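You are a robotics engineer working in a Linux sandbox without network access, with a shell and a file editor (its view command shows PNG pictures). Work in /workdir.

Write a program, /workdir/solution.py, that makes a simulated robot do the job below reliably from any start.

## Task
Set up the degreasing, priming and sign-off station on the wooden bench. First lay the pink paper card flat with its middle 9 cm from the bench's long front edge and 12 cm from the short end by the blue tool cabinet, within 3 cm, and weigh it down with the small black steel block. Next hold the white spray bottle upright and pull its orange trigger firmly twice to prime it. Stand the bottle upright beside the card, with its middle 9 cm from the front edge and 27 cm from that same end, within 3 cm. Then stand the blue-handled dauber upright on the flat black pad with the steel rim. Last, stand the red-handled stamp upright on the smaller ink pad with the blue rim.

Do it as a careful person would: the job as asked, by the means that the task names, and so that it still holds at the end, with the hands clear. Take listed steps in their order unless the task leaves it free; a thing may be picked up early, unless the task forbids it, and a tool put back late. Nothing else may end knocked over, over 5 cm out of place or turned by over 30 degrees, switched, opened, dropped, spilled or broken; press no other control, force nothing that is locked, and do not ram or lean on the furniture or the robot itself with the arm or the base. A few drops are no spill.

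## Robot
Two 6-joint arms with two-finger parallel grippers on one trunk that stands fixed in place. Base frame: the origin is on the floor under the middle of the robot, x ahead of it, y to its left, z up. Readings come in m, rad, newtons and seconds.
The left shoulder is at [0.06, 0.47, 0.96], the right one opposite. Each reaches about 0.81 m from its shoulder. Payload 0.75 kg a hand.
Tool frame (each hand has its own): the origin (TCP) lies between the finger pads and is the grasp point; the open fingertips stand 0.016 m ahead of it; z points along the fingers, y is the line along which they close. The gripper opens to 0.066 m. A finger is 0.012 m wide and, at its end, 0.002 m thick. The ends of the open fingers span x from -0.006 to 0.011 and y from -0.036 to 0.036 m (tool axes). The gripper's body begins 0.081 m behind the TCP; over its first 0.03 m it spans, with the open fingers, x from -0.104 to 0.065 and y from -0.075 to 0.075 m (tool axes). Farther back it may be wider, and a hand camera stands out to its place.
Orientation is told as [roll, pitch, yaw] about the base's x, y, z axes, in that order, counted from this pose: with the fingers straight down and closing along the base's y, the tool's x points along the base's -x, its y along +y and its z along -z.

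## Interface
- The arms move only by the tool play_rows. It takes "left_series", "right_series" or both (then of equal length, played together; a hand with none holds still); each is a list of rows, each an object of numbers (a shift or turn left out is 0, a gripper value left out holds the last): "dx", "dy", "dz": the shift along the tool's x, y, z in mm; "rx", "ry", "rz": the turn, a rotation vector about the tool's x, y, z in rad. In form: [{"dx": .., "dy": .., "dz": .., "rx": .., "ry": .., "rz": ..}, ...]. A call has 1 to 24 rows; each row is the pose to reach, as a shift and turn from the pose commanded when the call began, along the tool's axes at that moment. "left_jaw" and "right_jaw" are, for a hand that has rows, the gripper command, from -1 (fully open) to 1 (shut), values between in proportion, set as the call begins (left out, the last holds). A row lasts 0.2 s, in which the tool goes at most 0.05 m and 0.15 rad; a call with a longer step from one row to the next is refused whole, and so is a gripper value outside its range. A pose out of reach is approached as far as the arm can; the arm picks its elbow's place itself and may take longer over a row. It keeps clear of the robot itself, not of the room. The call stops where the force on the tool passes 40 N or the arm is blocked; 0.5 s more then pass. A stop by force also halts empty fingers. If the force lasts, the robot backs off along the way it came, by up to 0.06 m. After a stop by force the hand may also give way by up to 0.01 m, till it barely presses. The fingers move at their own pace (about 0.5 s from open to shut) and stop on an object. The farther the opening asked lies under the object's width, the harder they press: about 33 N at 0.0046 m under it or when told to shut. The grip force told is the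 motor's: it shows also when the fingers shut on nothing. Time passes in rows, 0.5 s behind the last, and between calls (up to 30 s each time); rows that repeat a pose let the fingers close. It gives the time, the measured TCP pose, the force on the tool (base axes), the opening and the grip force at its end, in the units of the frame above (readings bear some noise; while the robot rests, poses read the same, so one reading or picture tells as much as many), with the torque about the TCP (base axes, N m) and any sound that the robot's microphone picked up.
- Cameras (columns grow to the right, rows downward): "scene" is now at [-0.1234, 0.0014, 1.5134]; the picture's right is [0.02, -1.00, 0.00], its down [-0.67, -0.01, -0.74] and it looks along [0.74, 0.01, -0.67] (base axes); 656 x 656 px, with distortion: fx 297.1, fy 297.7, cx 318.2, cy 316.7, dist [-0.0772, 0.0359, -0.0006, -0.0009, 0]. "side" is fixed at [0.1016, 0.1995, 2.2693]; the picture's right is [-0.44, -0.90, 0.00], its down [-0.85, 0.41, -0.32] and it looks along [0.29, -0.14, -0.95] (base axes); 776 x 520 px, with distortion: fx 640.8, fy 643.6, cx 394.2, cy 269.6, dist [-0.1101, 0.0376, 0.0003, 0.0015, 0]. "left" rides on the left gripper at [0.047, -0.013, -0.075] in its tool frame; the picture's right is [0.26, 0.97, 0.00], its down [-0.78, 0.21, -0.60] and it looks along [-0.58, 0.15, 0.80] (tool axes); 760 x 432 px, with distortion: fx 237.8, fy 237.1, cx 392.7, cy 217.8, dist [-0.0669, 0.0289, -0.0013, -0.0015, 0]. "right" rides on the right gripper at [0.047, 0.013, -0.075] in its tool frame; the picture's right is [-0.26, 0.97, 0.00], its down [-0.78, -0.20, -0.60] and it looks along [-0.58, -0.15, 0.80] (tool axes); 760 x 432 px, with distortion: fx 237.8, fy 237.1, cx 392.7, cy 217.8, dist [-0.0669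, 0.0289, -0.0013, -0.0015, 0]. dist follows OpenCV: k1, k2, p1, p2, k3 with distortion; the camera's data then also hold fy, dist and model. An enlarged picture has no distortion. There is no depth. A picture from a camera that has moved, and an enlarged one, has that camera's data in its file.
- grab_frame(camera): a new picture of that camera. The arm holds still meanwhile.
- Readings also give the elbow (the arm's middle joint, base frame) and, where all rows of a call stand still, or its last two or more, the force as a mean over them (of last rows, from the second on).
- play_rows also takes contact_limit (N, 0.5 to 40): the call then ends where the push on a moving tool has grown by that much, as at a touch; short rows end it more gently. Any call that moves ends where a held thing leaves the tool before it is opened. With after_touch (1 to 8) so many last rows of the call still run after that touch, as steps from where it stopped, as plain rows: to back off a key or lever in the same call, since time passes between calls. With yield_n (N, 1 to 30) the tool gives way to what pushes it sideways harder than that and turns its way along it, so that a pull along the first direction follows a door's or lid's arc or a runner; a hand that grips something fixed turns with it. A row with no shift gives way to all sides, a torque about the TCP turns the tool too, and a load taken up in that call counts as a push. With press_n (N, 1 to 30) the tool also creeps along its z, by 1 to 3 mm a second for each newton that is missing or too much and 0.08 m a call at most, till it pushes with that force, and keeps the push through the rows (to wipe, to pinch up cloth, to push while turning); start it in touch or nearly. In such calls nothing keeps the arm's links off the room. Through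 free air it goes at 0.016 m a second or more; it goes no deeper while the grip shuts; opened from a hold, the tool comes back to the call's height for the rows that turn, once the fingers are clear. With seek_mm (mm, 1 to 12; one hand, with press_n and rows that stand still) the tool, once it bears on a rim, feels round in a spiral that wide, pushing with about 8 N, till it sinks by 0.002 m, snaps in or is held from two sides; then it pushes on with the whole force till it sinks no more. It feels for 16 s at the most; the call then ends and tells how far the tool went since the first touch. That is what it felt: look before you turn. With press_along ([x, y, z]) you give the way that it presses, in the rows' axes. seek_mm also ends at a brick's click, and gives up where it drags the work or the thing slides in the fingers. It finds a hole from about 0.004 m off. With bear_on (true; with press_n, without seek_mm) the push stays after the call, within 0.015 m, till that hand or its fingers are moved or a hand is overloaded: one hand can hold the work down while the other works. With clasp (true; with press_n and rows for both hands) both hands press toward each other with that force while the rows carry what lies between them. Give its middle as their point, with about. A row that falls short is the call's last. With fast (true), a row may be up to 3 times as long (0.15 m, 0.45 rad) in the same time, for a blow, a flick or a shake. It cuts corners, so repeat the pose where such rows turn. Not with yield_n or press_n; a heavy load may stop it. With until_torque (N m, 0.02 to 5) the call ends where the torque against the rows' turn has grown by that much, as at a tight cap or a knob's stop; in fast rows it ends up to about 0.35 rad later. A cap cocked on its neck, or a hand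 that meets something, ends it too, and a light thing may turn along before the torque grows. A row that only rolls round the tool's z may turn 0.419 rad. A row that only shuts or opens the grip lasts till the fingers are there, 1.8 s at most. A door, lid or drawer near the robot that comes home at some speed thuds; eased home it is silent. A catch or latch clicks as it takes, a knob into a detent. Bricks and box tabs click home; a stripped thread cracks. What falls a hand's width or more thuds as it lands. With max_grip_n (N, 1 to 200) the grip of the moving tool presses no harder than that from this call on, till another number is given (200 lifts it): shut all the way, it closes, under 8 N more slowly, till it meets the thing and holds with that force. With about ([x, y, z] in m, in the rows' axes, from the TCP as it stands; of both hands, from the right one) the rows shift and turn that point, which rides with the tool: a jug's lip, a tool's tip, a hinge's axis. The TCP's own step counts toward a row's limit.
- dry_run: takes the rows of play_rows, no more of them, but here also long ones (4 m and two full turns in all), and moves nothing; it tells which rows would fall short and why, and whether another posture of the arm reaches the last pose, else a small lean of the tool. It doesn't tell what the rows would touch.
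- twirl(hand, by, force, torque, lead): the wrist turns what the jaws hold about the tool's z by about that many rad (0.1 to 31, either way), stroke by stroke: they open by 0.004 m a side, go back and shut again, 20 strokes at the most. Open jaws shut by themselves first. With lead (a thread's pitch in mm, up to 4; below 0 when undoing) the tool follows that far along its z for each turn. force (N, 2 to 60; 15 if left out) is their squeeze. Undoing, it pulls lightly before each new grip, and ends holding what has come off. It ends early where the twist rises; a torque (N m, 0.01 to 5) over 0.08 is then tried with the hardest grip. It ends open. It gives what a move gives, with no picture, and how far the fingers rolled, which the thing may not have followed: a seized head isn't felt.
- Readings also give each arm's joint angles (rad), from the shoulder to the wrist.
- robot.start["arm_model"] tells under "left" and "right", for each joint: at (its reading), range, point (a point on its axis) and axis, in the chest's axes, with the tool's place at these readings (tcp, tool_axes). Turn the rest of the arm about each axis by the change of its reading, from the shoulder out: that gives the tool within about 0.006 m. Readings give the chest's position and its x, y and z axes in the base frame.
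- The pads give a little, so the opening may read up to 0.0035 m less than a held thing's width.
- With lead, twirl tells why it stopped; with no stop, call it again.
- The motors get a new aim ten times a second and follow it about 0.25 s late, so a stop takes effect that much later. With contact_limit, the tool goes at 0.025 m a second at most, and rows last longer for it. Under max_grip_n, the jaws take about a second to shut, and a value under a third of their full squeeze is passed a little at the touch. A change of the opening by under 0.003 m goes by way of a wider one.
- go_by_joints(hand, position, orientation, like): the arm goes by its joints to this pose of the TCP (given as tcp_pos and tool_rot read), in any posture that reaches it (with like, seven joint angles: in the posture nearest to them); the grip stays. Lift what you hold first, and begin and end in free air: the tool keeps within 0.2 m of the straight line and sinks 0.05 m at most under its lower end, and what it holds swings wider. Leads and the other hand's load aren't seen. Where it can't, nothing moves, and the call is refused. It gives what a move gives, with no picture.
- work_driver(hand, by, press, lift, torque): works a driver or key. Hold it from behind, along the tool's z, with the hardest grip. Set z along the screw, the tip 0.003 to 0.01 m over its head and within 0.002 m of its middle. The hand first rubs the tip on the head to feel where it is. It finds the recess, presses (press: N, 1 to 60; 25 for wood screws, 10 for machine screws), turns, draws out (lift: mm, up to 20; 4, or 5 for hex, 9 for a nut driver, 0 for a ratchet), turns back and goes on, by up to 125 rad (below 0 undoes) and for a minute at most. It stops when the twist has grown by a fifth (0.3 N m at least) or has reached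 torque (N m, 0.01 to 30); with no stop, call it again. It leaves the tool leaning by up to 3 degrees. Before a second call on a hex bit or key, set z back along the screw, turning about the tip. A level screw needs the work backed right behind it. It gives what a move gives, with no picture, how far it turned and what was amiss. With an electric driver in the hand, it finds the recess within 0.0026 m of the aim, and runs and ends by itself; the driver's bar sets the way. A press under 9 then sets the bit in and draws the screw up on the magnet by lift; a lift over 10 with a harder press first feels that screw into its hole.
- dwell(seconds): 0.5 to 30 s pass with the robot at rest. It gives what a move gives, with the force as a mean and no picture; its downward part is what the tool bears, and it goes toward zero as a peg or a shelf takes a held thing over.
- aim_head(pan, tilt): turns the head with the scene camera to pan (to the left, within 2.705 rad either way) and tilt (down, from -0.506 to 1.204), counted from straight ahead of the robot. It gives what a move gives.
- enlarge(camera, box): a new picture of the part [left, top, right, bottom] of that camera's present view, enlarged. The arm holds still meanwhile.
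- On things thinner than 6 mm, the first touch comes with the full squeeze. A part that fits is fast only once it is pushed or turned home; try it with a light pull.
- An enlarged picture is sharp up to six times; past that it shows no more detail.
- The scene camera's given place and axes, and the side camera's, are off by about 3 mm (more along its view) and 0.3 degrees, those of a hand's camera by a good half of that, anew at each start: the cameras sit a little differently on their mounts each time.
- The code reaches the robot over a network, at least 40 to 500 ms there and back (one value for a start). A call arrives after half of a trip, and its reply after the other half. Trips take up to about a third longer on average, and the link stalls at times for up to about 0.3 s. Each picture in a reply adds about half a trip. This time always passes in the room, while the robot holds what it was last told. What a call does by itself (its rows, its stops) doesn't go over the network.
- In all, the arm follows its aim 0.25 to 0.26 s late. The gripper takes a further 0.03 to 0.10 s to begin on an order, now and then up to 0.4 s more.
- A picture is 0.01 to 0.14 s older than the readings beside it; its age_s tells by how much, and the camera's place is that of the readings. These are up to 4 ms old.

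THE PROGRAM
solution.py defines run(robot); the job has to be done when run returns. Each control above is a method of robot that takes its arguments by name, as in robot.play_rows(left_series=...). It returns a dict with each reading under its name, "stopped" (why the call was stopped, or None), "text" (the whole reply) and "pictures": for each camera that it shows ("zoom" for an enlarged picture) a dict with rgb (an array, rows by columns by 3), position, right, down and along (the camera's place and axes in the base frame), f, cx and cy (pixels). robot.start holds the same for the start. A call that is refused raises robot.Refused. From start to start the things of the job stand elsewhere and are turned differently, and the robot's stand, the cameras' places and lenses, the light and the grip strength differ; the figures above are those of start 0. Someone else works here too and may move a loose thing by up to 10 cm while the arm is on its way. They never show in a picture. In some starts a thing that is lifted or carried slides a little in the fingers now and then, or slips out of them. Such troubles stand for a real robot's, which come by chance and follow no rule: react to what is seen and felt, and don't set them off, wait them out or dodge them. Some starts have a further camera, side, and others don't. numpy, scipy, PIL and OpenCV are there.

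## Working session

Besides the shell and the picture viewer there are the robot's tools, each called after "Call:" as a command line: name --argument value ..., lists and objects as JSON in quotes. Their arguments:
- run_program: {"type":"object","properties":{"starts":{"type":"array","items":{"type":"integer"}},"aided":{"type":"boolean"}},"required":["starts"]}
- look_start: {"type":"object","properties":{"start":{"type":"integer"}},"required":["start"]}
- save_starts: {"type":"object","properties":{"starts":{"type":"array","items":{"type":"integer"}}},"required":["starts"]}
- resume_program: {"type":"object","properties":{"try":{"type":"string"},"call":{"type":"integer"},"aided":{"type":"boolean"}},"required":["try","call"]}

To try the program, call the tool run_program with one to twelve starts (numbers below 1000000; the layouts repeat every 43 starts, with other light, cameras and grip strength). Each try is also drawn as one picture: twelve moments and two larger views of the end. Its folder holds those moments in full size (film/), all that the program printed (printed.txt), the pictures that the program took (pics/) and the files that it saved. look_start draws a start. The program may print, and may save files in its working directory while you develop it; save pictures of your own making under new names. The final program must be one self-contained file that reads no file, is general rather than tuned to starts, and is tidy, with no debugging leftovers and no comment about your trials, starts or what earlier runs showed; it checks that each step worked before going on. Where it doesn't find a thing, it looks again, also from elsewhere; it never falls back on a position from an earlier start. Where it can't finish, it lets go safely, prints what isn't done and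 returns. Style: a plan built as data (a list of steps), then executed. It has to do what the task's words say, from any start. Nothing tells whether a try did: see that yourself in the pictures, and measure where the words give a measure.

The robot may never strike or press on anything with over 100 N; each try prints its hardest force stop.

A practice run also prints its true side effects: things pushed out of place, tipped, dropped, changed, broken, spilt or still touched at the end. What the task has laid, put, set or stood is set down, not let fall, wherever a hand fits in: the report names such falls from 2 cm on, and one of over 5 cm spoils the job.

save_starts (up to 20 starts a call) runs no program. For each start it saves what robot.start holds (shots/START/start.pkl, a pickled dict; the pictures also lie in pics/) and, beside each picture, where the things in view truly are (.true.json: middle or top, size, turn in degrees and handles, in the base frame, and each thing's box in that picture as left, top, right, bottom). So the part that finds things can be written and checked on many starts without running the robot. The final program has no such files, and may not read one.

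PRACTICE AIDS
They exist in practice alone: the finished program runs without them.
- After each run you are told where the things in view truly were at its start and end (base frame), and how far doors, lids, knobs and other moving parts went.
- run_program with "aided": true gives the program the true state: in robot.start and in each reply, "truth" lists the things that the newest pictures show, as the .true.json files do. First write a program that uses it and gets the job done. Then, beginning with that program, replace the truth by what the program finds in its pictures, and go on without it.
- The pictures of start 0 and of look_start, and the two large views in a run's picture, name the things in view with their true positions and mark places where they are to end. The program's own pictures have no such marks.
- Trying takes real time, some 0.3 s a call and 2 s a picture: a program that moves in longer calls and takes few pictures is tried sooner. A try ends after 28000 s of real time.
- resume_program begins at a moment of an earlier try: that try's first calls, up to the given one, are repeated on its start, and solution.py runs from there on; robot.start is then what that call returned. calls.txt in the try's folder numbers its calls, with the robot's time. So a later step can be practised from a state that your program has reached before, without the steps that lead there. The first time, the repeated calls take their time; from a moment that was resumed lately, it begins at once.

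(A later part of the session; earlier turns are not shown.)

Call:
run_program --starts '[154,155,156,157,158,159,160,161,162,163,164,165]' --aided true

```text
start 154: the program ran to its end; ended at 268 s after 166 calls; force stops 0; side effects: none; picture: runs/034_start154/film.png
truly, at the start (base frame, m): index card middle [0.446, -0.249, 0.901], turned 180.0 degrees; fitting bench top top [0.73, 0.75, 0.9], turned -90.0 degrees; setting block middle [0.479, -0.429, 0.912], turned -118.0 degrees; spray bottle middle [0.456, -0.095, 1.035], turned 90.0 degrees; spray bottle trigger middle [0.456, -0.131, 1.125], turned to -0.0 degrees (shut 0.0, open 20.0); primer dauber middle [0.413, 0.211, 0.942], turned 145.0 degrees; primer pad middle [0.419, 0.024, 0.909], turned 90.0 degrees; rubber stamp middle [0.547, -0.323, 0.939], turned 84.0 degrees; ink pad middle [0.638, -0.192, 0.907], turned 6.0 degrees; plastic cup middle [0.5, 0.46, 0.95], turned 180.0 degrees; kitchen scale tare button middle [0.464, 0.625, 0.919], slid to -0.0 (shut 0.0, open 0.002); adhesive nozzle middle [0.64, 0.405, 0.93], turned 180.0 degrees; kitchen scale middle [0.55, 0.68, 0.909], turned -90.0 degrees; adhesive nozzle middle [0.67, 0.485, 0.93], turned 180.0 degrees; sponge middle [0.7, 0.3, 0.916]; adhesive nozzle middle [0.745, 0.43, 0.93], turned 180.0 degrees
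truly, at the end (base frame, m): index card middle [0.465, -0.33, 0.901], turned 180.0 degrees; fitting bench top top [0.73, 0.75, 0.9], turned -90.0 degrees; setting block middle [0.467, -0.326, 0.915], turned -121.0 degrees; spray bottle middle [0.47, -0.191, 1.035], turned 93.0 degrees; spray bottle trigger middle [0.472, -0.228, 1.125], turned to -0.0 degrees (shut 0.0, open 20.0); primer dauber middle [0.415, 0.021, 0.961], turned 95.0 degrees; primer pad middle [0.419, 0.024, 0.909], turned 90.0 degrees; rubber stamp middle [0.64, -0.192, 0.953], turned 61.0 degrees; ink pad middle [0.639, -0.191, 0.907], turned 6.0 degrees; plastic cup middle [0.5, 0.46, 0.95], turned 180.0 degrees; kitchen scale tare button middle [0.464, 0.625, 0.919], slid to -0.0 (shut 0.0, open 0.002); kitchen scale middle [0.55, 0.68, 0.909], turned -90.0 degrees
truly, parts that move: spray bottle trigger turns from 0 (shut) to 20 (open) degrees: -0 at the start, -0 to 20 on the way, -0 at the end; kitchen scale tare button slides from 0 (shut) to 2 (open) mm: -0 at the start, -0 to -0 on the way, -0 at the end; warming oven door turns from 0 (shut) to 110 (open) degrees: 0 at the start, 0 to 0 on the way, 0 at the end; warming oven heat dial turns from 0 (shut) to 270 (open) degrees: -0 at the start, -0 to -0 on the way, -0 at the end; right fitting bench drawer slides from 0 (shut) to 465 (open) mm: 0 at the start, 0 to 0 on the way, 0 at the end
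All steps are done.

start 155: the program ran to its end; ended at 313 s after 172 calls; force stops 0; side effects: none; picture: runs/034_start155/film.png
truly, at the start (base frame, m): index card middle [0.438, -0.209, 0.901], turned 180.0 degrees; fitting bench top top [0.73, 0.85, 0.9], turned -90.0 degrees; setting block middle [0.43, -0.32, 0.912], turned 180.0 degrees; spray bottle middle [0.468, 0.036, 1.035], turned 90.0 degrees; spray bottle trigger middle [0.468, 0.0, 1.125], turned to -0.0 degrees (shut 0.0, open 20.0); primer dauber middle [0.451, 0.388, 0.942], turned 25.0 degrees; primer pad middle [0.459, 0.18, 0.909], turned -1.0 degrees; rubber stamp middle [0.437, -0.272, 0.939], turned 171.0 degrees; ink pad middle [0.648, -0.237, 0.907], turned 38.0 degrees; warming oven door middle [0.711, -0.134, 1.215], turned to 0.0 degrees (shut 0.0, open 110.0); warming oven heat dial middle [0.694, -0.24, 0.972], turned to -0.0 degrees (shut 0.0, open 270.0)
truly, at the end (base frame, m): index card middle [0.476, -0.23, 0.901], turned -180.0 degrees; fitting bench top top [0.73, 0.85, 0.9], turned -90.0 degrees; setting block middle [0.479, -0.234, 0.915], turned 122.0 degrees; spray bottle middle [0.475, -0.079, 1.035], turned 92.0 degrees; spray bottle trigger middle [0.476, -0.116, 1.125], turned to -0.0 degrees (shut 0.0, open 20.0); primer dauber middle [0.459, 0.178, 0.961], turned 1.0 degrees; primer pad middle [0.459, 0.18, 0.909], turned -1.0 degrees; rubber stamp middle [0.641, -0.237, 0.953], turned 178.0 degrees; ink pad middle [0.649, -0.237, 0.907], turned 38.0 degrees; plastic cup middle [0.5, 0.56, 0.95], turned 180.0 degrees; kitchen scale tare button middle [0.464, 0.725, 0.919], slid to -0.0 (shut 0.0, open 0.002); adhesive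 nozzle middle [0.64, 0.505, 0.93], turned 180.0 degrees; kitchen scale middle [0.55, 0.78, 0.909], turned -90.0 degrees
truly, parts that move: spray bottle trigger turns from 0 (shut) to 20 (open) degrees: -0 at the start, -0 to 20 on the way, -0 at the end; warming oven door turns from 0 (shut) to 110 (open) degrees: 0 at the start, 0 to 0 on the way, 0 at the end; warming oven heat dial turns from 0 (shut) to 270 (open) degrees: -0 at the start, -0 to -0 on the way, -0 at the end; kitchen scale tare button slides from 0 (shut) to 2 (open) mm: -0 at the start, -0 to -0 on the way, -0 at the end; right fitting bench drawer slides from 0 (shut) to 465 (open) mm: 0 at the start, 0 to 0 on the way, 0 at the end
All steps are done.

start 156: the program ran to its end; ended at 259 s after 172 calls; force stops 0; side effects: none; picture: runs/034_start156/film.png
truly, at the start (base frame, m): index card middle [0.46, -0.158, 0.901], turned 180.0 degrees; fitting bench top top [0.73, 0.85, 0.9], turned -90.0 degrees; setting block middle [0.43, -0.32, 0.912], turned 180.0 degrees; spray bottle middle [0.416, 0.01, 1.035], turned 90.0 degrees; spray bottle trigger middle [0.416, -0.026, 1.125], turned to -0.0 degrees (shut 0.0, open 20.0); primer dauber middle [0.529, 0.324, 0.942], turned 52.0 degrees; primer pad middle [0.513, 0.117, 0.909], turned 92.0 degrees; rubber stamp middle [0.477, -0.245, 0.939], turned 106.0 degrees; ink pad middle [0.614, -0.142, 0.907], turned -60.0 degrees; plastic cup middle [0.5, 0.56, 0.95], turned 180.0 degrees; kitchen scale tare button middle [0.464, 0.725, 0.919], slid to -0.0 (shut 0.0, open 0.002); adhesive nozzle middle [0.64, 0.505, 0.93], turned 180.0 degrees; warming oven door middle [0.711, -0.134, 1.215], turned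 to 0.0 degrees (shut 0.0, open 110.0); warming oven heat dial middle [0.694, -0.24, 0.972], turned to -0.0 degrees (shut 0.0, open 270.0)
truly, at the end (base frame, m): index card middle [0.474, -0.232, 0.901], turned -179.0 degrees; fitting bench top top [0.73, 0.85, 0.9], turned -90.0 degrees; setting block middle [0.475, -0.229, 0.915], turned -178.0 degrees; spray bottle middle [0.472, -0.087, 1.035], turned 94.0 degrees; spray bottle trigger middle [0.474, -0.123, 1.125], turned to -0.0 degrees (shut 0.0, open 20.0); primer dauber middle [0.509, 0.116, 0.961], turned 63.0 degrees; primer pad middle [0.513, 0.117, 0.909], turned 92.0 degrees; rubber stamp middle [0.614, -0.143, 0.953], turned 114.0 degrees; ink pad middle [0.614, -0.142, 0.907], turned -61.0 degrees; plastic cup middle [0.5, 0.56, 0.95], turned 180.0 degrees; kitchen scale tare button middle [0.464, 0.725, 0.919], slid to -0.0 (shut 0.0, open 0.002); adhesive nozzle middle [0.64, 0.505, 0.93], turned 180.0 degrees; kitchen scale middle [0.55, 0.78, 0.909], turned -90.0 degrees
truly, parts that move: spray bottle trigger turns from 0 (shut) to 20 (open) degrees: -0 at the start, -0 to 20 on the way, -0 at the end; kitchen scale tare button slides from 0 (shut) to 2 (open) mm: -0 at the start, -0 to -0 on the way, -0 at the end; warming oven door turns from 0 (shut) to 110 (open) degrees: 0 at the start, 0 to 0 on the way, 0 at the end; warming oven heat dial turns from 0 (shut) to 270 (open) degrees: -0 at the start, -0 to -0 on the way, -0 at the end; right fitting bench drawer slides from 0 (shut) to 465 (open) mm: 0 at the start, 0 to 0 on the way, 0 at the end
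All steps are done.

start 157: the program ran to its end; ended at 223 s after 141 calls; force stops 0; side effects: none; picture: runs/034_start157/film.png
truly, at the start (base frame, m): index card middle [0.38, -0.103, 0.901], turned 180.0 degrees; fitting bench top top [0.68, 0.85, 0.9], turned -90.0 degrees; setting block middle [0.382, -0.334, 0.912], turned 91.0 degrees; spray bottle middle [0.393, 0.057, 1.035], turned 90.0 degrees; spray bottle trigger middle [0.393, 0.021, 1.125], turned to -0.0 degrees (shut 0.0, open 20.0); primer dauber middle [0.348, 0.299, 0.942], turned 15.0 degrees; primer pad middle [0.423, 0.168, 0.909], turned 180.0 degrees; rubber stamp middle [0.447, -0.293, 0.939], turned -130.0 degrees; ink pad middle [0.601, -0.146, 0.907], turned 103.0 degrees; warming oven door middle [0.661, -0.134, 1.215], turned to 0.0 degrees (shut 0.0, open 110.0); warming oven heat dial middle [0.644, -0.24, 0.972], turned to -0.0 degrees (shut 0.0, open 270.0); measuring jug middle [0.63, 0.24, 0.972], turned 20.0 degrees; right fitting bench drawer middle [0.547, 0.111, 0.777], slid to 0.0 (shut 0.0, open 0.465)
truly, at the end (base frame, m): index card middle [0.425, -0.213, 0.901], turned 180.0 degrees; fitting bench top top [0.68, 0.85, 0.9], turned -90.0 degrees; setting block middle [0.427, -0.21, 0.915], turned 90.0 degrees; spray bottle middle [0.426, -0.087, 1.035], turned 102.0 degrees; spray bottle trigger middle [0.434, -0.123, 1.125], turned to -0.0 degrees (shut 0.0, open 20.0); primer dauber middle [0.424, 0.168, 0.961], turned -5.0 degrees; primer pad middle [0.423, 0.168, 0.909], turned 180.0 degrees; rubber stamp middle [0.602, -0.143, 0.953], turned -77.0 degrees; ink pad middle [0.601, -0.146, 0.907], turned 103.0 degrees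; plastic cup middle [0.45, 0.56, 0.95], turned 180.0 degrees; kitchen scale tare button middle [0.414, 0.725, 0.919], slid to -0.0 (shut 0.0, open 0.002); adhesive nozzle middle [0.59, 0.505, 0.93], turned 180.0 degrees; kitchen scale middle [0.5, 0.78, 0.909], turned -90.0 degrees; adhesive nozzle middle [0.62, 0.585, 0.93], turned 180.0 degrees
truly, parts that move: spray bottle trigger turns from 0 (shut) to 20 (open) degrees: -0 at the start, -0 to 20 on the way, -0 at the end; warming oven door turns from 0 (shut) to 110 (open) degrees: 0 at the start, 0 to 0 on the way, 0 at the end; warming oven heat dial turns from 0 (shut) to 270 (open) degrees: -0 at the start, -0 to -0 on the way, -0 at the end; right fitting bench drawer slides from 0 (shut) to 465 (open) mm: 0 at the start, 0 to 0 on the way, 0 at the end; kitchen scale tare button slides from 0 (shut) to 2 (open) mm: -0 at the start, -0 to -0 on the way, -0 at the end
All steps are done.

start 158: the program ran to its end; ended at 226 s after 151 calls; force stops 0; side effects: none; picture: runs/034_start158/film.png
truly, at the start (base frame, m): index card middle [0.491, -0.191, 0.901], turned -180.0 degrees; fitting bench top top [0.78, 0.85, 0.9], turned -90.0 degrees; setting block middle [0.51, -0.329, 0.912], turned -107.0 degrees; spray bottle middle [0.526, 0.032, 1.035], turned 90.0 degrees; spray bottle trigger middle [0.526, -0.004, 1.125], turned to -0.0 degrees (shut 0.0, open 20.0); primer dauber middle [0.58, 0.381, 0.942], turned -2.0 degrees; primer pad middle [0.471, 0.183, 0.909], turned -177.0 degrees; rubber stamp middle [0.721, -0.269, 0.939], turned 16.0 degrees; ink pad middle [0.643, -0.174, 0.907], turned -65.0 degrees; plastic cup middle [0.55, 0.56, 0.95], turned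 -180.0 degrees; kitchen scale tare button middle [0.514, 0.725, 0.919], slid to -0.0 (shut 0.0, open 0.002); adhesive nozzle middle [0.69, 0.505, 0.93], turned -180.0 degrees; adhesive nozzle middle [0.72, 0.585, 0.93], turned -180.0 degrees; sponge middle [0.75, 0.4, 0.916]; measuring jug middle [0.73, 0.24, 0.972], turned 20.0 degrees; kitchen scale middle [0.6, 0.78, 0.909], turned -90.0 degrees
truly, at the end (base frame, m): index card middle [0.525, -0.232, 0.901], turned 179.0 degrees; fitting bench top top [0.78, 0.85, 0.9], turned -90.0 degrees; setting block middle [0.527, -0.232, 0.915], turned -92.0 degrees; spray bottle middle [0.525, -0.083, 1.035], turned 90.0 degrees; spray bottle trigger middle [0.525, -0.12, 1.125], turned to -0.0 degrees (shut 0.0, open 20.0); primer dauber middle [0.471, 0.181, 0.961], turned 6.0 degrees; primer pad middle [0.471, 0.183, 0.909], turned -177.0 degrees; rubber stamp middle [0.636, -0.174, 0.953], turned 39.0 degrees; ink pad middle [0.643, -0.173, 0.907], turned -65.0 degrees; plastic cup middle [0.55, 0.56, 0.95], turned -180.0 degrees; kitchen scale tare button middle [0.514, 0.725, 0.919], slid to -0.0 (shut 0.0, open 0.002)
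truly, parts that move: spray bottle trigger turns from 0 (shut) to 20 (open) degrees: -0 at the start, -0 to 20 on the way, -0 at the end; kitchen scale tare button slides from 0 (shut) to 2 (open) mm: -0 at the start, -0 to -0 on the way, -0 at the end; right fitting bench drawer slides from 0 (shut) to 465 (open) mm: 0 at the start, 0 to 0 on the way, 0 at the end; warming oven heat dial turns from 0 (shut) to 270 (open) degrees: -0 at the start, -0 to -0 on the way, 0 at the end; warming oven door turns from 0 (shut) to 110 (open) degrees: 0 at the start, 0 to 0 on the way, 0 at the end
All steps are done.

start 159: the program ran to its end; ended at 283 s after 160 calls; force stops 0; side effects: none; picture: runs/034_start159/film.png
truly, at the start (base frame, m): index card middle [0.385, -0.146, 0.901], turned -180.0 degrees; fitting bench top top [0.68, 0.85, 0.9], turned -90.0 degrees; setting block middle [0.389, -0.336, 0.912], turned 173.0 degrees; spray bottle middle [0.37, -0.028, 1.035], turned 90.0 degrees; spray bottle trigger middle [0.37, -0.064, 1.125], turned to -0.0 degrees (shut 0.0, open 20.0); primer dauber middle [0.372, 0.323, 0.942], turned 106.0 degrees; primer pad middle [0.373, 0.152, 0.909], turned 99.0 degrees; rubber stamp middle [0.594, -0.323, 0.939], turned -176.0 degrees; ink pad middle [0.622, -0.18, 0.907], turned 85.0 degrees; plastic cup middle [0.45, 0.56, 0.95], turned -180.0 degrees; adhesive nozzle middle [0.59, 0.505, 0.93], turned -180.0 degrees; adhesive nozzle middle [0.62, 0.585, 0.93], turned -180.0 degrees; kitchen scale tare button middle [0.414, 0.725, 0.919], slid to -0.0 (shut 0.0, open 0.002); sponge middle [0.65, 0.4, 0.916]; measuring jug middle [0.63, 0.24, 0.972], turned 20.0 degrees; adhesive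 nozzle middle [0.695, 0.53, 0.93], turned -180.0 degrees
truly, at the end (base frame, m): index card middle [0.426, -0.231, 0.901], turned 179.0 degrees; fitting bench top top [0.68, 0.85, 0.9], turned -90.0 degrees; setting block middle [0.425, -0.23, 0.915], turned 179.0 degrees; spray bottle middle [0.426, -0.065, 1.035], turned 106.0 degrees; spray bottle trigger middle [0.436, -0.1, 1.125], turned to -0.0 degrees (shut 0.0, open 20.0); primer dauber middle [0.373, 0.152, 0.961], turned 99.0 degrees; primer pad middle [0.373, 0.152, 0.909], turned 99.0 degrees; rubber stamp middle [0.62, -0.175, 0.953], turned -177.0 degrees; ink pad middle [0.622, -0.18, 0.907], turned 85.0 degrees; plastic cup middle [0.45, 0.56, 0.95], turned -180.0 degrees; kitchen scale tare button middle [0.414, 0.725, 0.919], slid to -0.0 (shut 0.0, open 0.002); adhesive nozzle middle [0.59, 0.505, 0.93], turned -180.0 degrees; kitchen scale middle [0.5, 0.78, 0.909], turned -90.0 degrees; adhesive nozzle middle [0.62, 0.585, 0.93], turned -180.0 degrees
truly, parts that move: spray bottle trigger turns from 0 (shut) to 20 (open) degrees: -0 at the start, -0 to 20 on the way, -0 at the end; kitchen scale tare button slides from 0 (shut) to 2 (open) mm: -0 at the start, -0 to -0 on the way, -0 at the end; warming oven door turns from 0 (shut) to 110 (open) degrees: 0 at the start, 0 to 0 on the way, 0 at the end; warming oven heat dial turns from 0 (shut) to 270 (open) degrees: -0 at the start, -0 to -0 on the way, -0 at the end; right fitting bench drawer slides from 0 (shut) to 465 (open) mm: 0 at the start, 0 to 0 on the way, 0 at the end
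Setback: the stamp slipped out of the hand.
Setback: the right arm was stopped: stopped in row 1 (right hand): the held thing left the tool; the commanded pose is now the measured one.
All steps are done.

start 160: the program ran to its end; ended at 306 s after 188 calls; force stops 0; side effects: none; picture: runs/034_start160/film.png
truly, at the start (base frame, m): index card middle [0.43, -0.243, 0.901], turned -180.0 degrees; fitting bench top top [0.73, 0.75, 0.9], turned -90.0 degrees; setting block middle [0.419, -0.429, 0.912], turned -149.0 degrees; spray bottle middle [0.404, -0.086, 1.035], turned 90.0 degrees; spray bottle trigger middle [0.404, -0.122, 1.125], turned to -0.0 degrees (shut 0.0, open 20.0); primer dauber middle [0.442, 0.313, 0.942], turned -180.0 degrees; primer pad middle [0.492, 0.078, 0.909], turned -43.0 degrees; rubber stamp middle [0.527, -0.38, 0.939], turned 61.0 degrees; ink pad middle [0.616, -0.198, 0.907], turned 54.0 degrees; plastic cup middle [0.5, 0.46, 0.95], turned -180.0 degrees; kitchen scale tare button middle [0.464, 0.625, 0.919], slid to -0.0 (shut 0.0, open 0.002); adhesive nozzle middle [0.64, 0.405, 0.93], turned -180.0 degrees; kitchen scale middle [0.55, 0.68, 0.909], turned -90.0 degrees; adhesive nozzle middle [0.67, 0.485, 0.93], turned -180.0 degrees; sponge middle [0.7, 0.3, 0.916]; adhesive nozzle middle [0.745, 0.43, 0.93], turned -180.0 degrees
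truly, at the end (base frame, m): index card middle [0.473, -0.328, 0.901], turned 180.0 degrees; fitting bench top top [0.73, 0.75, 0.9], turned -90.0 degrees; setting block middle [0.476, -0.326, 0.915], turned -120.0 degrees; spray bottle middle [0.474, -0.179, 1.035], turned 83.0 degrees; spray bottle trigger middle [0.47, -0.215, 1.125], turned to -0.0 degrees (shut 0.0, open 20.0); primer dauber middle [0.488, 0.075, 0.961], turned 135.0 degrees; primer pad middle [0.492, 0.078, 0.909], turned -43.0 degrees; rubber stamp middle [0.618, -0.197, 0.953], turned 69.0 degrees; ink pad middle [0.617, -0.197, 0.907], turned 54.0 degrees; kitchen scale tare button middle [0.464, 0.625, 0.919], slid to -0.0 (shut 0.0, open 0.002); plastic cup middle [0.5, 0.46, 0.95], turned -180.0 degrees; kitchen scale middle [0.55, 0.68, 0.909], turned -90.0 degrees
truly, parts that move: spray bottle trigger turns from 0 (shut) to 20 (open) degrees: -0 at the start, -0 to 20 on the way, -0 at the end; kitchen scale tare button slides from 0 (shut) to 2 (open) mm: -0 at the start, -0 to -0 on the way, -0 at the end; warming oven door turns from 0 (shut) to 110 (open) degrees: 0 at the start, 0 to 0 on the way, 0 at the end; warming oven heat dial turns from 0 (shut) to 270 (open) degrees: -0 at the start, -0 to -0 on the way, -0 at the end; right fitting bench drawer slides from 0 (shut) to 465 (open) mm: 0 at the start, 0 to 0 on the way, 0 at the end
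All steps are done.

start 161: the program ran to its end; ended at 267 s after 165 calls; force stops 0; side effects: none; picture: runs/034_start161/film.png
truly, at the start (base frame, m): index card middle [0.442, -0.096, 0.901], turned 180.0 degrees; fitting bench top top [0.73, 0.85, 0.9], turned -90.0 degrees; setting block middle [0.433, -0.326, 0.912], turned -17.0 degrees; spray bottle middle [0.448, 0.052, 1.035], turned 90.0 degrees; spray bottle trigger middle [0.448, 0.016, 1.125], turned to -0.0 degrees (shut 0.0, open 20.0); primer dauber middle [0.406, 0.371, 0.942], turned -20.0 degrees; primer pad middle [0.438, 0.254, 0.909], turned 7.0 degrees; rubber stamp middle [0.48, -0.209, 0.939], turned 170.0 degrees; ink pad middle [0.637, -0.169, 0.907], turned -8.0 degrees; warming oven door middle [0.711, -0.134, 1.215], turned to 0.0 degrees (shut 0.0, open 110.0); warming oven heat dial middle [0.694, -0.24, 0.972], turned to -0.0 degrees (shut 0.0, open 270.0)
truly, at the end (base frame, m): index card middle [0.474, -0.228, 0.901], turned -179.0 degrees; fitting bench top top [0.73, 0.85, 0.9], turned -90.0 degrees; setting block middle [0.477, -0.225, 0.915], turned 1.0 degrees; spray bottle middle [0.472, -0.072, 1.035], turned 82.0 degrees; spray bottle trigger middle [0.467, -0.108, 1.125], turned to -0.0 degrees (shut 0.0, open 20.0); primer dauber middle [0.438, 0.253, 0.961], turned 0.0 degrees; primer pad middle [0.438, 0.254, 0.909], turned 7.0 degrees; rubber stamp middle [0.635, -0.17, 0.953], turned -172.0 degrees; ink pad middle [0.637, -0.169, 0.907], turned -8.0 degrees; plastic cup middle [0.5, 0.56, 0.95], turned 180.0 degrees; kitchen scale tare button middle [0.464, 0.725, 0.919], slid to -0.0 (shut 0.0, open 0.002); adhesive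 nozzle middle [0.64, 0.505, 0.93], turned 180.0 degrees; kitchen scale middle [0.55, 0.78, 0.909], turned -90.0 degrees
truly, parts that move: spray bottle trigger turns from 0 (shut) to 20 (open) degrees: -0 at the start, -0 to 20 on the way, -0 at the end; warming oven door turns from 0 (shut) to 110 (open) degrees: 0 at the start, 0 to 0 on the way, 0 at the end; warming oven heat dial turns from 0 (shut) to 270 (open) degrees: -0 at the start, -0 to -0 on the way, -0 at the end; kitchen scale tare button slides from 0 (shut) to 2 (open) mm: -0 at the start, -0 to -0 on the way, -0 at the end; right fitting bench drawer slides from 0 (shut) to 465 (open) mm: 0 at the start, 0 to 0 on the way, 0 at the end
All steps are done.

start 162: the program ran to its end; ended at 237 s after 142 calls; force stops 0; side effects: none; picture: runs/034_start162/film.png
truly, at the start (base frame, m): index card middle [0.388, -0.142, 0.901], turned -180.0 degrees; fitting bench top top [0.68, 0.85, 0.9], turned -90.0 degrees; setting block middle [0.397, -0.333, 0.912], turned 149.0 degrees; spray bottle middle [0.43, -0.028, 1.035], turned 90.0 degrees; spray bottle trigger middle [0.43, -0.064, 1.125], turned to -0.0 degrees (shut 0.0, open 20.0); primer dauber middle [0.489, 0.389, 0.942], turned -93.0 degrees; primer pad middle [0.449, 0.218, 0.909], turned -47.0 degrees; rubber stamp middle [0.545, -0.288, 0.939], turned 106.0 degrees; ink pad middle [0.54, -0.094, 0.907], turned -147.0 degrees; warming oven door middle [0.661, -0.134, 1.215], turned to 0.0 degrees (shut 0.0, open 110.0); warming oven heat dial middle [0.644, -0.24, 0.972], turned to -0.0 degrees (shut 0.0, open 270.0); measuring jug middle [0.63, 0.24, 0.972], turned 20.0 degrees
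truly, at the end (base frame, m): index card middle [0.423, -0.231, 0.901], turned -179.0 degrees; fitting bench top top [0.68, 0.85, 0.9], turned -90.0 degrees; setting block middle [0.426, -0.229, 0.915], turned 152.0 degrees; spray bottle middle [0.426, -0.078, 1.035], turned 89.0 degrees; spray bottle trigger middle [0.425, -0.115, 1.125], turned to -0.0 degrees (shut 0.0, open 20.0); primer dauber middle [0.449, 0.215, 0.961], turned -78.0 degrees; primer pad middle [0.449, 0.218, 0.909], turned -47.0 degrees; rubber stamp middle [0.541, -0.094, 0.953], turned 145.0 degrees; ink pad middle [0.541, -0.093, 0.907], turned -147.0 degrees; plastic cup middle [0.45, 0.56, 0.95], turned -180.0 degrees; kitchen scale tare button middle [0.414, 0.725, 0.919], slid to -0.0 (shut 0.0, open 0.002); adhesive nozzle middle [0.59, 0.505, 0.93], turned -180.0 degrees; kitchen scale middle [0.5, 0.78, 0.909], turned -90.0 degrees; adhesive nozzle middle [0.62, 0.585, 0.93], turned -180.0 degrees
truly, parts that move: spray bottle trigger turns from 0 (shut) to 20 (open) degrees: -0 at the start, -0 to 20 on the way, -0 at the end; warming oven door turns from 0 (shut) to 110 (open) degrees: 0 at the start, 0 to 0 on the way, 0 at the end; warming oven heat dial turns from 0 (shut) to 270 (open) degrees: -0 at the start, -0 to -0 on the way, -0 at the end; kitchen scale tare button slides from 0 (shut) to 2 (open) mm: -0 at the start, -0 to -0 on the way, -0 at the end; right fitting bench drawer slides from 0 (shut) to 465 (open) mm: 0 at the start, 0 to 0 on the way, 0 at the end
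All steps are done.

start 163: the program ran to its end; ended at 264 s after 148 calls; force stops 0; side effects: none; picture: runs/034_start163/film.png
truly, at the start (base frame, m): index card middle [0.429, -0.249, 0.901], turned 180.0 degrees; fitting bench top top [0.73, 0.85, 0.9], turned -90.0 degrees; setting block middle [0.404, -0.326, 0.912], turned -87.0 degrees; spray bottle middle [0.411, -0.034, 1.035], turned 90.0 degrees; spray bottle trigger middle [0.411, -0.07, 1.125], turned to -0.0 degrees (shut 0.0, open 20.0); primer dauber middle [0.478, 0.397, 0.942], turned -159.0 degrees; primer pad middle [0.436, 0.135, 0.909], turned -123.0 degrees; rubber stamp middle [0.592, -0.32, 0.939], turned 140.0 degrees; ink pad middle [0.666, -0.196, 0.907], turned 36.0 degrees; warming oven door middle [0.711, -0.134, 1.215], turned to 0.0 degrees (shut 0.0, open 110.0)
truly, at the end (base frame, m): index card middle [0.477, -0.232, 0.901], turned -180.0 degrees; fitting bench top top [0.73, 0.85, 0.9], turned -90.0 degrees; setting block middle [0.479, -0.229, 0.915], turned -90.0 degrees; spray bottle middle [0.48, -0.082, 1.035], turned 85.0 degrees; spray bottle trigger middle [0.477, -0.119, 1.125], turned to -0.0 degrees (shut 0.0, open 20.0); primer dauber middle [0.436, 0.134, 0.961], turned -143.0 degrees; primer pad middle [0.436, 0.135, 0.909], turned -123.0 degrees; rubber stamp middle [0.664, -0.189, 0.953], turned 156.0 degrees; ink pad middle [0.667, -0.195, 0.907], turned 36.0 degrees; plastic cup middle [0.5, 0.56, 0.95], turned 180.0 degrees; kitchen scale tare button middle [0.464, 0.725, 0.919], slid to -0.0 (shut 0.0, open 0.002); kitchen scale middle [0.55, 0.78, 0.909], turned -90.0 degrees; adhesive nozzle middle [0.64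, 0.505, 0.93], turned 180.0 degrees
truly, parts that move: spray bottle trigger turns from 0 (shut) to 20 (open) degrees: -0 at the start, -0 to 20 on the way, -0 at the end; warming oven door turns from 0 (shut) to 110 (open) degrees: 0 at the start, 0 to 0 on the way, 0 at the end; kitchen scale tare button slides from 0 (shut) to 2 (open) mm: -0 at the start, -0 to -0 on the way, -0 at the end; right fitting bench drawer slides from 0 (shut) to 465 (open) mm: 0 at the start, 0 to 0 on the way, 0 at the end; warming oven heat dial turns from 0 (shut) to 270 (open) degrees: -0 at the start, -0 to -0 on the way, -0 at the end
All steps are done.

start 164: the program ran to its end; ended at 293 s after 181 calls; force stops 0; side effects: none; picture: runs/034_start164/film.png
truly, at the start (base frame, m): index card middle [0.448, -0.117, 0.901], turned 180.0 degrees; fitting bench top top [0.73, 0.85, 0.9], turned -90.0 degrees; setting block middle [0.43, -0.32, 0.912], turned 180.0 degrees; spray bottle middle [0.467, -0.01, 1.035], turned 90.0 degrees; spray bottle trigger middle [0.467, -0.046, 1.125], turned to -0.0 degrees (shut 0.0, open 20.0); primer dauber middle [0.44, 0.46, 0.942], turned -46.0 degrees; primer pad middle [0.495, 0.146, 0.909], turned 32.0 degrees; rubber stamp middle [0.496, -0.237, 0.939], turned 29.0 degrees; ink pad middle [0.594, -0.182, 0.907], turned 111.0 degrees; warming oven door middle [0.711, -0.134, 1.215], turned to 0.0 degrees (shut 0.0, open 110.0); warming oven heat dial middle [0.694, -0.24, 0.972], turned to -0.0 degrees (shut 0.0, open 270.0)
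truly, at the end (base frame, m): index card middle [0.473, -0.228, 0.901], turned -179.0 degrees; fitting bench top top [0.73, 0.85, 0.9], turned -90.0 degrees; setting block middle [0.476, -0.225, 0.915], turned -178.0 degrees; spray bottle middle [0.48, -0.102, 1.035], turned 96.0 degrees; spray bottle trigger middle [0.484, -0.139, 1.125], turned to -0.0 degrees (shut 0.0, open 20.0); primer dauber middle [0.495, 0.145, 0.961], turned -141.0 degrees; primer pad middle [0.495, 0.146, 0.909], turned 32.0 degrees; rubber stamp middle [0.596, -0.184, 0.953], turned 37.0 degrees; ink pad middle [0.594, -0.182, 0.907], turned 111.0 degrees; plastic cup middle [0.5, 0.56, 0.95], turned 180.0 degrees; kitchen scale tare button middle [0.464, 0.725, 0.919], slid to -0.0 (shut 0.0, open 0.002); kitchen scale middle [0.55, 0.78, 0.909], turned -90.0 degrees; adhesive nozzle middle [0.64, 0.505, 0.93], turned 180.0 degrees
truly, parts that move: spray bottle trigger turns from 0 (shut) to 20 (open) degrees: -0 at the start, -0 to 20 on the way, -0 at the end; warming oven door turns from 0 (shut) to 110 (open) degrees: 0 at the start, 0 to 0 on the way, 0 at the end; warming oven heat dial turns from 0 (shut) to 270 (open) degrees: -0 at the start, -0 to -0 on the way, -0 at the end; kitchen scale tare button slides from 0 (shut) to 2 (open) mm: -0 at the start, -0 to -0 on the way, -0 at the end; right fitting bench drawer slides from 0 (shut) to 465 (open) mm: 0 at the start, 0 to 0 on the way, 0 at the end
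Planning anew: the card is not where it was.
Planning anew: the card is not where it was.
Planning anew: the bottle is not where it was.
Planning anew: the bottle is not where it was.
All steps are done.

start 165: the program ran to its end; ended at 259 s after 154 calls; force stops 0; side effects: none; picture: runs/034_start165/film.png
truly, at the start (base frame, m): index card middle [0.393, -0.171, 0.901], turned 180.0 degrees; fitting bench top top [0.68, 0.85, 0.9], turned -90.0 degrees; setting block middle [0.431, -0.331, 0.912], turned -75.0 degrees; spray bottle middle [0.389, 0.088, 1.035], turned 90.0 degrees; spray bottle trigger middle [0.389, 0.052, 1.125], turned to -0.0 degrees (shut 0.0, open 20.0); primer dauber middle [0.519, 0.36, 0.942], turned 88.0 degrees; primer pad middle [0.389, 0.287, 0.909], turned -18.0 degrees; rubber stamp middle [0.496, -0.196, 0.939], turned -82.0 degrees; ink pad middle [0.596, -0.228, 0.907], turned -62.0 degrees; warming oven door middle [0.661, -0.134, 1.215], turned to 0.0 degrees (shut 0.0, open 110.0); warming oven heat dial middle [0.644, -0.24, 0.972], turned to -0.0 degrees (shut 0.0, open 270.0); measuring jug middle [0.63, 0.24, 0.972], turned 20.0 degrees; right fitting bench drawer middle [0.547, 0.111, 0.777], slid to 0.0 (shut 0.0, open 0.465)
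truly, at the end (base frame, m): index card middle [0.408, -0.231, 0.901], turned -179.0 degrees; fitting bench top top [0.68, 0.85, 0.9], turned -90.0 degrees; setting block middle [0.408, -0.229, 0.915], turned -30.0 degrees; spray bottle middle [0.425, -0.084, 1.035], turned 97.0 degrees; spray bottle trigger middle [0.43, -0.12, 1.125], turned to -0.0 degrees (shut 0.0, open 20.0); primer dauber middle [0.389, 0.284, 0.961], turned -6.0 degrees; primer pad middle [0.39, 0.286, 0.909], turned -18.0 degrees; rubber stamp middle [0.597, -0.227, 0.953], turned -98.0 degrees; ink pad middle [0.596, -0.228, 0.907], turned -62.0 degrees; plastic cup middle [0.45, 0.56, 0.95], turned 180.0 degrees; kitchen scale tare button middle [0.414, 0.725, 0.919], slid to -0.0 (shut 0.0, open 0.002); adhesive nozzle middle [0.59, 0.505, 0.93], turned 180.0 degrees; kitchen scale middle [0.5, 0.78, 0.909], turned -90.0 degrees; adhesive nozzle middle [0.62, 0.585, 0.93], turned 180.0 degrees
truly, parts that move: spray bottle trigger turns from 0 (shut) to 20 (open) degrees: -0 at the start, -0 to 20 on the way, -0 at the end; warming oven door turns from 0 (shut) to 110 (open) degrees: 0 at the start, 0 to 0 on the way, 0 at the end; warming oven heat dial turns from 0 (shut) to 270 (open) degrees: -0 at the start, -0 to -0 on the way, -0 at the end; right fitting bench drawer slides from 0 (shut) to 465 (open) mm: 0 at the start, 0 to 0 on the way, 0 at the end; kitchen scale tare button slides from 0 (shut) to 2 (open) mm: -0 at the start, -0 to -0 on the way, -0 at the end
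All steps are done.
```

```bash
cd /workdir; awk '/STEP stand the stamp/{f=1} f' runs/034_start159/trace.txt | cut -c1-230 | tail -48; echo; awk '/STEP hold/{f=1} /STEP stand the dauber/{f=0} f' runs/034_start164/trace.txt | grep -vE "play|trigger moved" | cut -c1-170
```

```text
[131] play r 1 {'right_jaw': -0.64} t 232.2 F [8.6, -0.6, 6.6] gap 0.0539 0.0  
[132] play r 14  t 235.9 F [-0.3, -0.9, 6.3] gap 0.0539 0.0  
[133] play r 14  t 239.6 F [0.6, 0.1, 5.7] gap 0.0539 0.0  
[133]    at [ 501.2 -320.7  138.7] miss [-0.   1.1 -0. ] [-0.5 -0.1  0.3] dq [ 4.  1.  0. -9.  0.  0.] lead [ 5. 14.  4. -4. -3.  1.]
[134] look right  fix [-0.7 -0.3 -0.3] [ 0.1 -0.1  0.1] err [ 20.  -1.  10. -82.  19. -15.   5.   6.  -1.] cam 13.6 0.8
[134]   hand stamp seen (0.83, 1.0) moved [-0.9  1. ] 2 true [ 0.3 -1.2]
[135] play r 6  t 243.2 F [-11.7, -3.6, 1.3] gap 0.0539 0.2  
[135]    at [ 552.7 -321.7   98.4] miss [0.3 2.1 0.3] [ 0.3  0.2 -0.1] dq [ 4.  3. -6. 12.  5. -5.] lead [ -4.  11.  -5. -16.  -8.  15.]
[136] look right  fix [ 0.9 -0.2  0.2] [ 0.1 -0.  -0.2] err [ 19.  -1.   8. -79.  20. -15.   5.   6.  -1.] cam 13.6 0.6
[136]   hand stamp seen (0.87, 1.0) moved [0. 0.] 0 true [ 0.3 -1.2]
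[137] play r 3  t 246.2 F [-12.5, -3.4, 1.2] gap 0.0539 0.1  
[137]    at [ 578.3 -324.1   78. ] miss [-0.1 -0.7  0.2] [ 0.1  0.3 -0.1] dq [ -2.  -1.  -2.  19.   3. -17.] lead [ -3.  12.  -3. -35. -11.  32.]
[138] look right  fix [ 0.2 -0.1  0. ] [ 0.1  0.  -0.1] err [ 19.  -2.   8. -78.  22. -14.   6.   6.  -1.] cam 13.6 0.4
[138]   hand stamp seen (0.88, 1.0) moved [-0.5  0. ] 0 true [-0.2 -1.2]
[139] play r 2  t 248.6 F [-12.0, -3.1, 1.1] gap 0.0539 0.0  
[139]    at [ 594.1 -323.    64.8] miss [-0.3  0.3 -0. ] [-0.  -0.1  0.1] dq [  0.  -1.   3. -11.  -3.   9.] lead [ -3.  13.  -6. -24.  -8.  24.]
[140] play r 1 {'right_jaw': 1.0} t 250.3 F [-8.0, -3.3, 2.0] gap 0.0262 32.6  
[141] play r 4  t 252.1 F [1.3, -0.5, -9.4] gap 0.0262 32.9  
[141]    at [ 594.5 -324.6  105.2] miss [-1.3 -1.6  1.1] [ 0.1  0.2 -0.2] dq [ -2.  -6.   2.  13.   5. -11.] lead [  0. -29.  -7.  -7.   2.   5.]
[142] look right  fix [-0.5  0.2  0. ] [ 0.   0.1 -0. ] err [ 20.  -2.   8. -76.  23. -15.   5.   6.  -1.] cam 13.6 0.4
[142]   slid 0.0 z 40.2 true (40.0, 1, array([-1.2, -1.2]))
[143] play r 4  t 254.8 F [14.6, 6.9, -2.6] gap 0.0262 32.6  
[143]    at [ 565.  -274.2  104.7] miss [-0.7  0.   0.7] [-0.5 -0.4  0.2] dq [  3.  -3.   6. -22.  -0.  13.] lead [  4. -25.   4.   5.   2.   1.]
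[144] look right  fix [-0.4  0.1  0.1] [-0.1 -0.   0. ] err [ 20.  -2.   8. -76.  24. -16.   5.   6.  -1.] cam 13.7 0.3
[144]   slid 0.0 z 39.8 true (39.0, 1, array([-0.8, -1.7]))
[145] play r 4  t 257.5 F [-11.0, -9.6, -3.1] gap 0.0262 33.3  
[145]    at [ 566.1 -221.9   99.7] miss [-0.9  0.2 -4.4] [-0.1  0.6 -0.3] dq [2. 6. 1. 3. 5. 4.] lead [  1.  12. -14.  11.  -3. -12.]
[146] look right  fix [0.  0.4 0.5] [ 0.  -0.1  0.1] err [ 20.  -3.   8. -77.  23. -16.   5.   6.  -1.] cam 13.7 0.4
[146]   slid 0.0 z 35.1 true (34.0, 1, array([-2.3, -1.5]))
[147] play r 4  t 260.3 F [-13.7, -11.9, -2.5] gap 0.0262 33.3  
[147]    at [ 614.3 -174.   102.4] miss [-0.   1.4 -1.6] [-0.1 -0.   0.2] dq [ 1.  3.  0. -2. -4.  0.] lead [  0.   9. -14.  13.   1. -13.]
[148] look right  fix [ -1.3   2.3 -10. ] [-0.7  0.9 -0. ] err [ 25.  10.  12. -80.  29. -13.   5.   7.  -1.] cam 14.5 0.4
[148]   slid 0.0 z 27.3 true (36.0, 1, array([-3. , -0.4]))
[149] play r 2  t 262.6 F [15.0, 12.1, -2.3] gap 0.0262 32.9  
[149]    at [ 614.8 -175.5   94.6] miss [ 0.5 -0.2  2.5] [-0.1 -0.1  0.2] dq [ -1.  -2.  -4.   8.   2. -14.] lead [ -5. -35.   7.  -4.  -9.  10.]
[150] play r 6  t 264.7 F [2.2, 1.3, 5.6] gap 0.0262 32.2  
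[150]    at [ 614.7 -175.3   70.9] miss [ 0.4  0.  -2.1] [-0.2 -0.2 -0. ] dq [  1.   4.   3. -16.  -3.  15.] lead [ 0.  7.  4. 12. -6. -4.]
[151] play r 6  t 266.9 F [4.6, 4.0, 8.2] gap 0.0262 32.7  
[151]    at [ 615.6 -174.7   70.2] miss [1.3 0.7 3.2] [-0.2 -0.7  0.5] dq [ -0.  -2.  -0. -16.  -8.   4.] lead [-4. 13.  7. 12. -2.  7.]
[152] play r 1 {'right_jaw': -0.33} t 268.1 F [-4.4, -2.2, 2.4] gap 0.0444 0.1  
[153] play r 6  t 270.2 F [16.3, 9.1, -1.5] gap 0.0444 0.1  
[153]    at [ 579.1 -177.    94.6] miss [0.4 0.2 3. ] [ 0.3 -0.6 -0.2] dq [  1.  -4.   1. -14.  -2.  17.] lead [  0. -31.   5.  12.   1.  -7.]
[154] look right  fix [ 0.1 -1.5  7.4] [ 0.8 -0.7 -0. ] err [ 25.   3.   7. -84.  24.  -5.   4.   4.  -1.] cam 14.5 0.6
[154]   hand stamp seen (0.97, 0.49) moved [ 1.5 -0.3] 25 true [ 0.  -0.1]
[154] DONE True {'stamp': [286.0, 174.0], 'ink pad': [288.0, 167.0]}
[155] play r 16  t 276.8 F [13.2, 3.3, 3.8] gap 0.0444 0.2  
[156] play r 15  t 280.7 F [8.5, -0.8, 6.9] gap 0.0444 0.1  
[156]    at [ 276.2 -532.7  243.3] miss [-0.2 -1.6 -0.5] [0.4 0.1 0.1] dq [-18.   3.  -1.  12.   1. -17.] lead [ 16. -12.   8. -14.   5.  27.]

[74] STEP hold the bottle upright and pull its trigger twice
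[74] choose bottle left head -92 tilt 90 top True turn 10 goal [ 90.2 278.    0. ] lift 24.0 0.5
[76]    at [ 268.1 -538.9  243.9] miss [-1.1 -1.3 -1.6] [ 0.3 -0.3 -0.2] dq [-16.  -6.  10.  10.  -8. -10.] lead [ 25.  -9.  -7. -24.  14.  25.]
[79]    at [466.4 107.8 168.4] miss [-12.1 -13.8  -4.8] [ 0.7  1.6 -2. ] dq [ 33.  10.  -8. -24.  12.  37.] lead [ 10.  20. -18.   6. -13.   3.]
[80] look left  fix [-3.1 -2.   0.2] [-0.8 -1.9 -2.4] err [  1.   1.  -3.  25.  26. -58.   1.   1.  -4.] cam -12.3 1.2
[81]    at [465.4 115.3 185.4] miss [ 1.6 -2.2 -1.4] [ 0.1 -0.1  0.1] dq [ 4.  8. -8.  0. -6. -0.] lead [  0.  12. -10.   5.   0.   3.]
[82] look left  fix [-1.1 -0.4 -0.5] [ 0.1 -0.3 -0.3] err [  1.  -0.  -5.  20.  29. -59.   1.   1.  -5.] cam -12.3 0.6
[83]   hand bottle seen (0.58, 0.64) moved [0. 0.] 2 true [-8.6  2.6]
[84]    at [458.8  51.6 190.6] miss [ 0.4 -0.  -0.4] [-0.3  0.2 -0.2] dq [-1.  5. -2.  5.  6. -1.] lead [  8.   7.  -8.   1. -14.   4.]
[86] look left  fix [ 0.3  0.  -0.1] [ 0.  -0.1  0. ] err [  1.  -0.  -5.  20.  28. -59.   1.   1.  -5.] cam -12.0 0.4
[86]   hand bottle seen (0.57, 0.62) moved [ 0.7 -0.1] 4 true [-7.9  2.6]
[87]    at [458.4  18.4 191.1] miss [ 0.2 -0.1  0.1] [ 0.2  0.2 -0. ] dq [-0.  0. -2. -4. -2.  8.] lead [  8.   7.  -5.   5. -12.  -4.]
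[88] look left  fix [ 0.7  0.9 -0.2] [0.  0.2 0.2] err [  0.  -0.  -4.  22.  25. -58.   1.   2.  -5.] cam -12.3 0.4
[88]   hand bottle seen (0.54, 0.53) moved [ 1.3 -0.1] -3 true [-6.6  2.5]
[89]    at [459.9  -2.5 190.5] miss [-0.6  0.  -0.5] [ 0.2 -0.2  0.1] dq [ 1. -3.  5. -0. -4. -5.] lead [  6.  10. -11.  -4.  -0.   2.]
[91]    at [467.4  -7.9 209.6] miss [ 1.5 -1.1 -5. ] [0.2 0.2 0.1] dq [ 1.  9. -2.  1. -2. -3.] lead [  6. -21. -20.  12.  -1.   3.]
[92]    at [466.1 -62.  225.1] miss [-2.2  2.5 10.4] [-0.4 -0.7 -0.1] dq [ -2. -18.   1. -10.   2.   8.] lead [  7.  -3. -21.  31.  -4. -14.]
[94]    at [ 480.3 -190.1  242.7] miss [-4.7 10.  -5.7] [-1.4  0.5  2.1] dq [ 24.  18. -24. -25.  12.  18.] lead [  8.   3.  -3.   5. -12.   3.]
[95] look right  fix [ 0.2 -0.4 -4.2] [-0.7 -0.2 -0.2] err [-4. -5.  8. 12.  4. 30. -4. -2.  1.] cam 11.2 0.5
[96]    at [ 479.1 -164.9  245.8] miss [-1.   0.6  0.7] [-0. -0.  0.] dq [ 2. -3.  2. -0. -1.  1.] lead [  6. -36.  11.   5. -11.  -6.]
[97] look right  fix [-0.3 -1.2 -0.1] [ 0.1 -0.2  0.1] err [-5. -5.  7. 13.  7. 28. -4. -3. -0.] cam 11.2 0.6
[99]    at [ 478.9 -151.4  240. ] miss [ 1.  -0.6 -1.6] [-0.2  0.3  0.1] dq [-2.  5. -5. -3.  4.  5.] lead [ 6.  4. -2. -3. -2. -3.]
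[101]    at [ 474.3 -138.3  241.4] miss [-1.2 -0.2  1.5] [ 0.4 -0.3  0. ] dq [ 0. -4.  6.  7.  1. -8.] lead [  6. -33.   8.  -0. -10.  -4.]
[103]    at [ 481.3 -101.9  238.9] miss [ 14.3 -17.9   7.7] [ 0.8 -0.3 -2.5] dq [-42. -10.  -0.  12.   0.   0.] lead [ 48.  19.  -8. -12. -11.   5.]
[104]    at [ 477.4 -152.   240.4] miss [-0.1 -1.1 -0.3] [-0.1 -0.3 -0.2] dq [-2. -4.  5. -2. -2. -7.] lead [  2. -30.   2.  -8.  -0.   3.]
[105]    at [ 479.7 -149.1  238.3] miss [ 0.8  1.3 -1. ] [-0.1  0.5  0.1] dq [ 2.  7. -7.  0.  0.  9.] lead [ 6.  6. -7.  2. -1.  3.]
[107]    at [ 475.8 -138.5  239. ] miss [-0.3 -0.6  1.3] [ 0.  -0.3 -0.1] dq [-1. -4.  2. -0. -1. -2.] lead [  7. -33.   7.   2.  -8.  -4.]
[109]    at [ 483.7 -103.2  235.1] miss [ 15.9 -19.5   6.1] [ 0.6 -0.5 -2.9] dq [-45. -12.   6.  10.  -5.  -5.] lead [ 52.  23. -15.  -7.  -2.  10.]
[110]    at [ 477.5 -150.4  237.2] miss [-0.9  0.1 -1.1] [ 0.  -0.1  0.1] dq [ 1. -1.  7.  1. -0. -6.] lead [  0. -31.   0.  -9.   0.   2.]
[111]    at [ 485.1 -185.5  241.4] miss [ 0.5 -0.5  0.4] [-0.1  0.2 -0. ] dq [-1.  1. -4. -2.  1.  7.] lead [  2. -31. -11.  -7.  -1.   4.]
[112]    at [ 268.5 -541.2  243.8] miss [ 0.7 -3.1 -0.6] [ 1.  -0.4  0.2] dq [-40.   3.   1.  30.  -5. -35.] lead [ 41. -17.   4. -38.   4.  30.]
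[112] DONE True {'bottle': [89.0, 280.0]}
[112] STEP stand the bottle beside the card
[113]    at [468.4 -63.4 196.4] miss [-2.1  1.2  6.6] [-0.9  0.  -0.4] dq [-1. -9.  3.  9. 12. -0.] lead [ -0.  18.  17.   1.  -2. -11.]
[115]    at [460.4 -17.6 185.5] miss [-2.2  1.9 -0.8] [-0.1  0.2  0. ] dq [-0. -8. 18.  9.  3. -9.] lead [ -2. -29.   2.   1.   7.  -2.]
[116]   head bottle gone (0.9, 0.66) moved [0. 0.] 0 true [-15.7  32.7]
[116]   search bottle head [ 516.8 -110.2  900. ] true (array([ 481., -102., 1035.]), 0)
[116] choose bottle right head 19 tilt 90 top True turn -10 goal [ 90.1 256.    0. ] lift 24.0 1.0
[117]    at [273.5 541.  235.2] miss [ 0.1  3.8 -4.3] [-1.2  0.3  0.3] dq [-42.   7.   9.  29.  -4. -29.] lead [ 40. -14.  -7. -38.  12.  28.]
[120]    at [ 397.2 -148.2  193.4] miss [-1.5  2.8  2.4] [-0.2 -0.7  0.2] dq [ 7.  3. -5. -5.  9. -6.] lead [  2.  12.   7. -11.  -5.   4.]
[121] look right  fix [-0.6 -0.1  1. ] [0.8 0.2 0. ] err [-3. -6.  4. 17.  6. 36. -4. -3. -0.] cam 11.2 0.5
[122]   head bottle gone (0.84, 0.56) moved [0. 0.] 0 true [35.8 -8.2]
[122]   search bottle head [ 524.7 -106.2  900. ] true (array([ 481., -102., 1035.]), 0)
[122]   hand bottle seen (0.65, 0.59) moved [-8.7 21.8] -70 true [35.  17.6]
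[122] TROUBLE the bottle is not where it was
[122] STEP stand the bottle beside the card
[122] choose bottle right head 95 tilt 90 top True turn 10 goal [ 89.9 284.    0. ] lift 24.0 1.0
[125]    at [ 521.6 -148.1  190.4] miss [-0.1  1.  -0.6] [-0.2  0.7  0. ] dq [ 2.  1. -1. -2. -2. 12.] lead [ -3.   8.  -6.   6.   2. -11.]
[126] look right  fix [ 0.1 -0.1 -1.4] [-0.2 -0.4  0. ] err [-3. -5.  3. 13.  5. 30. -5. -3. -1.] cam 11.2 0.3
[127]   head bottle gone (0.97, 0.6) moved [0. 0.] 0 true [36.  17.6]
[127]   search bottle head [ 469.2 -100.4  900. ] true (array([ 480., -102., 1035.]), 0)
[127]   hand bottle seen (0.75, 0.62) moved [-3.9 -2.3] 14 true [-14.7  -0.6]
[127] TROUBLE the bottle is not where it was
```

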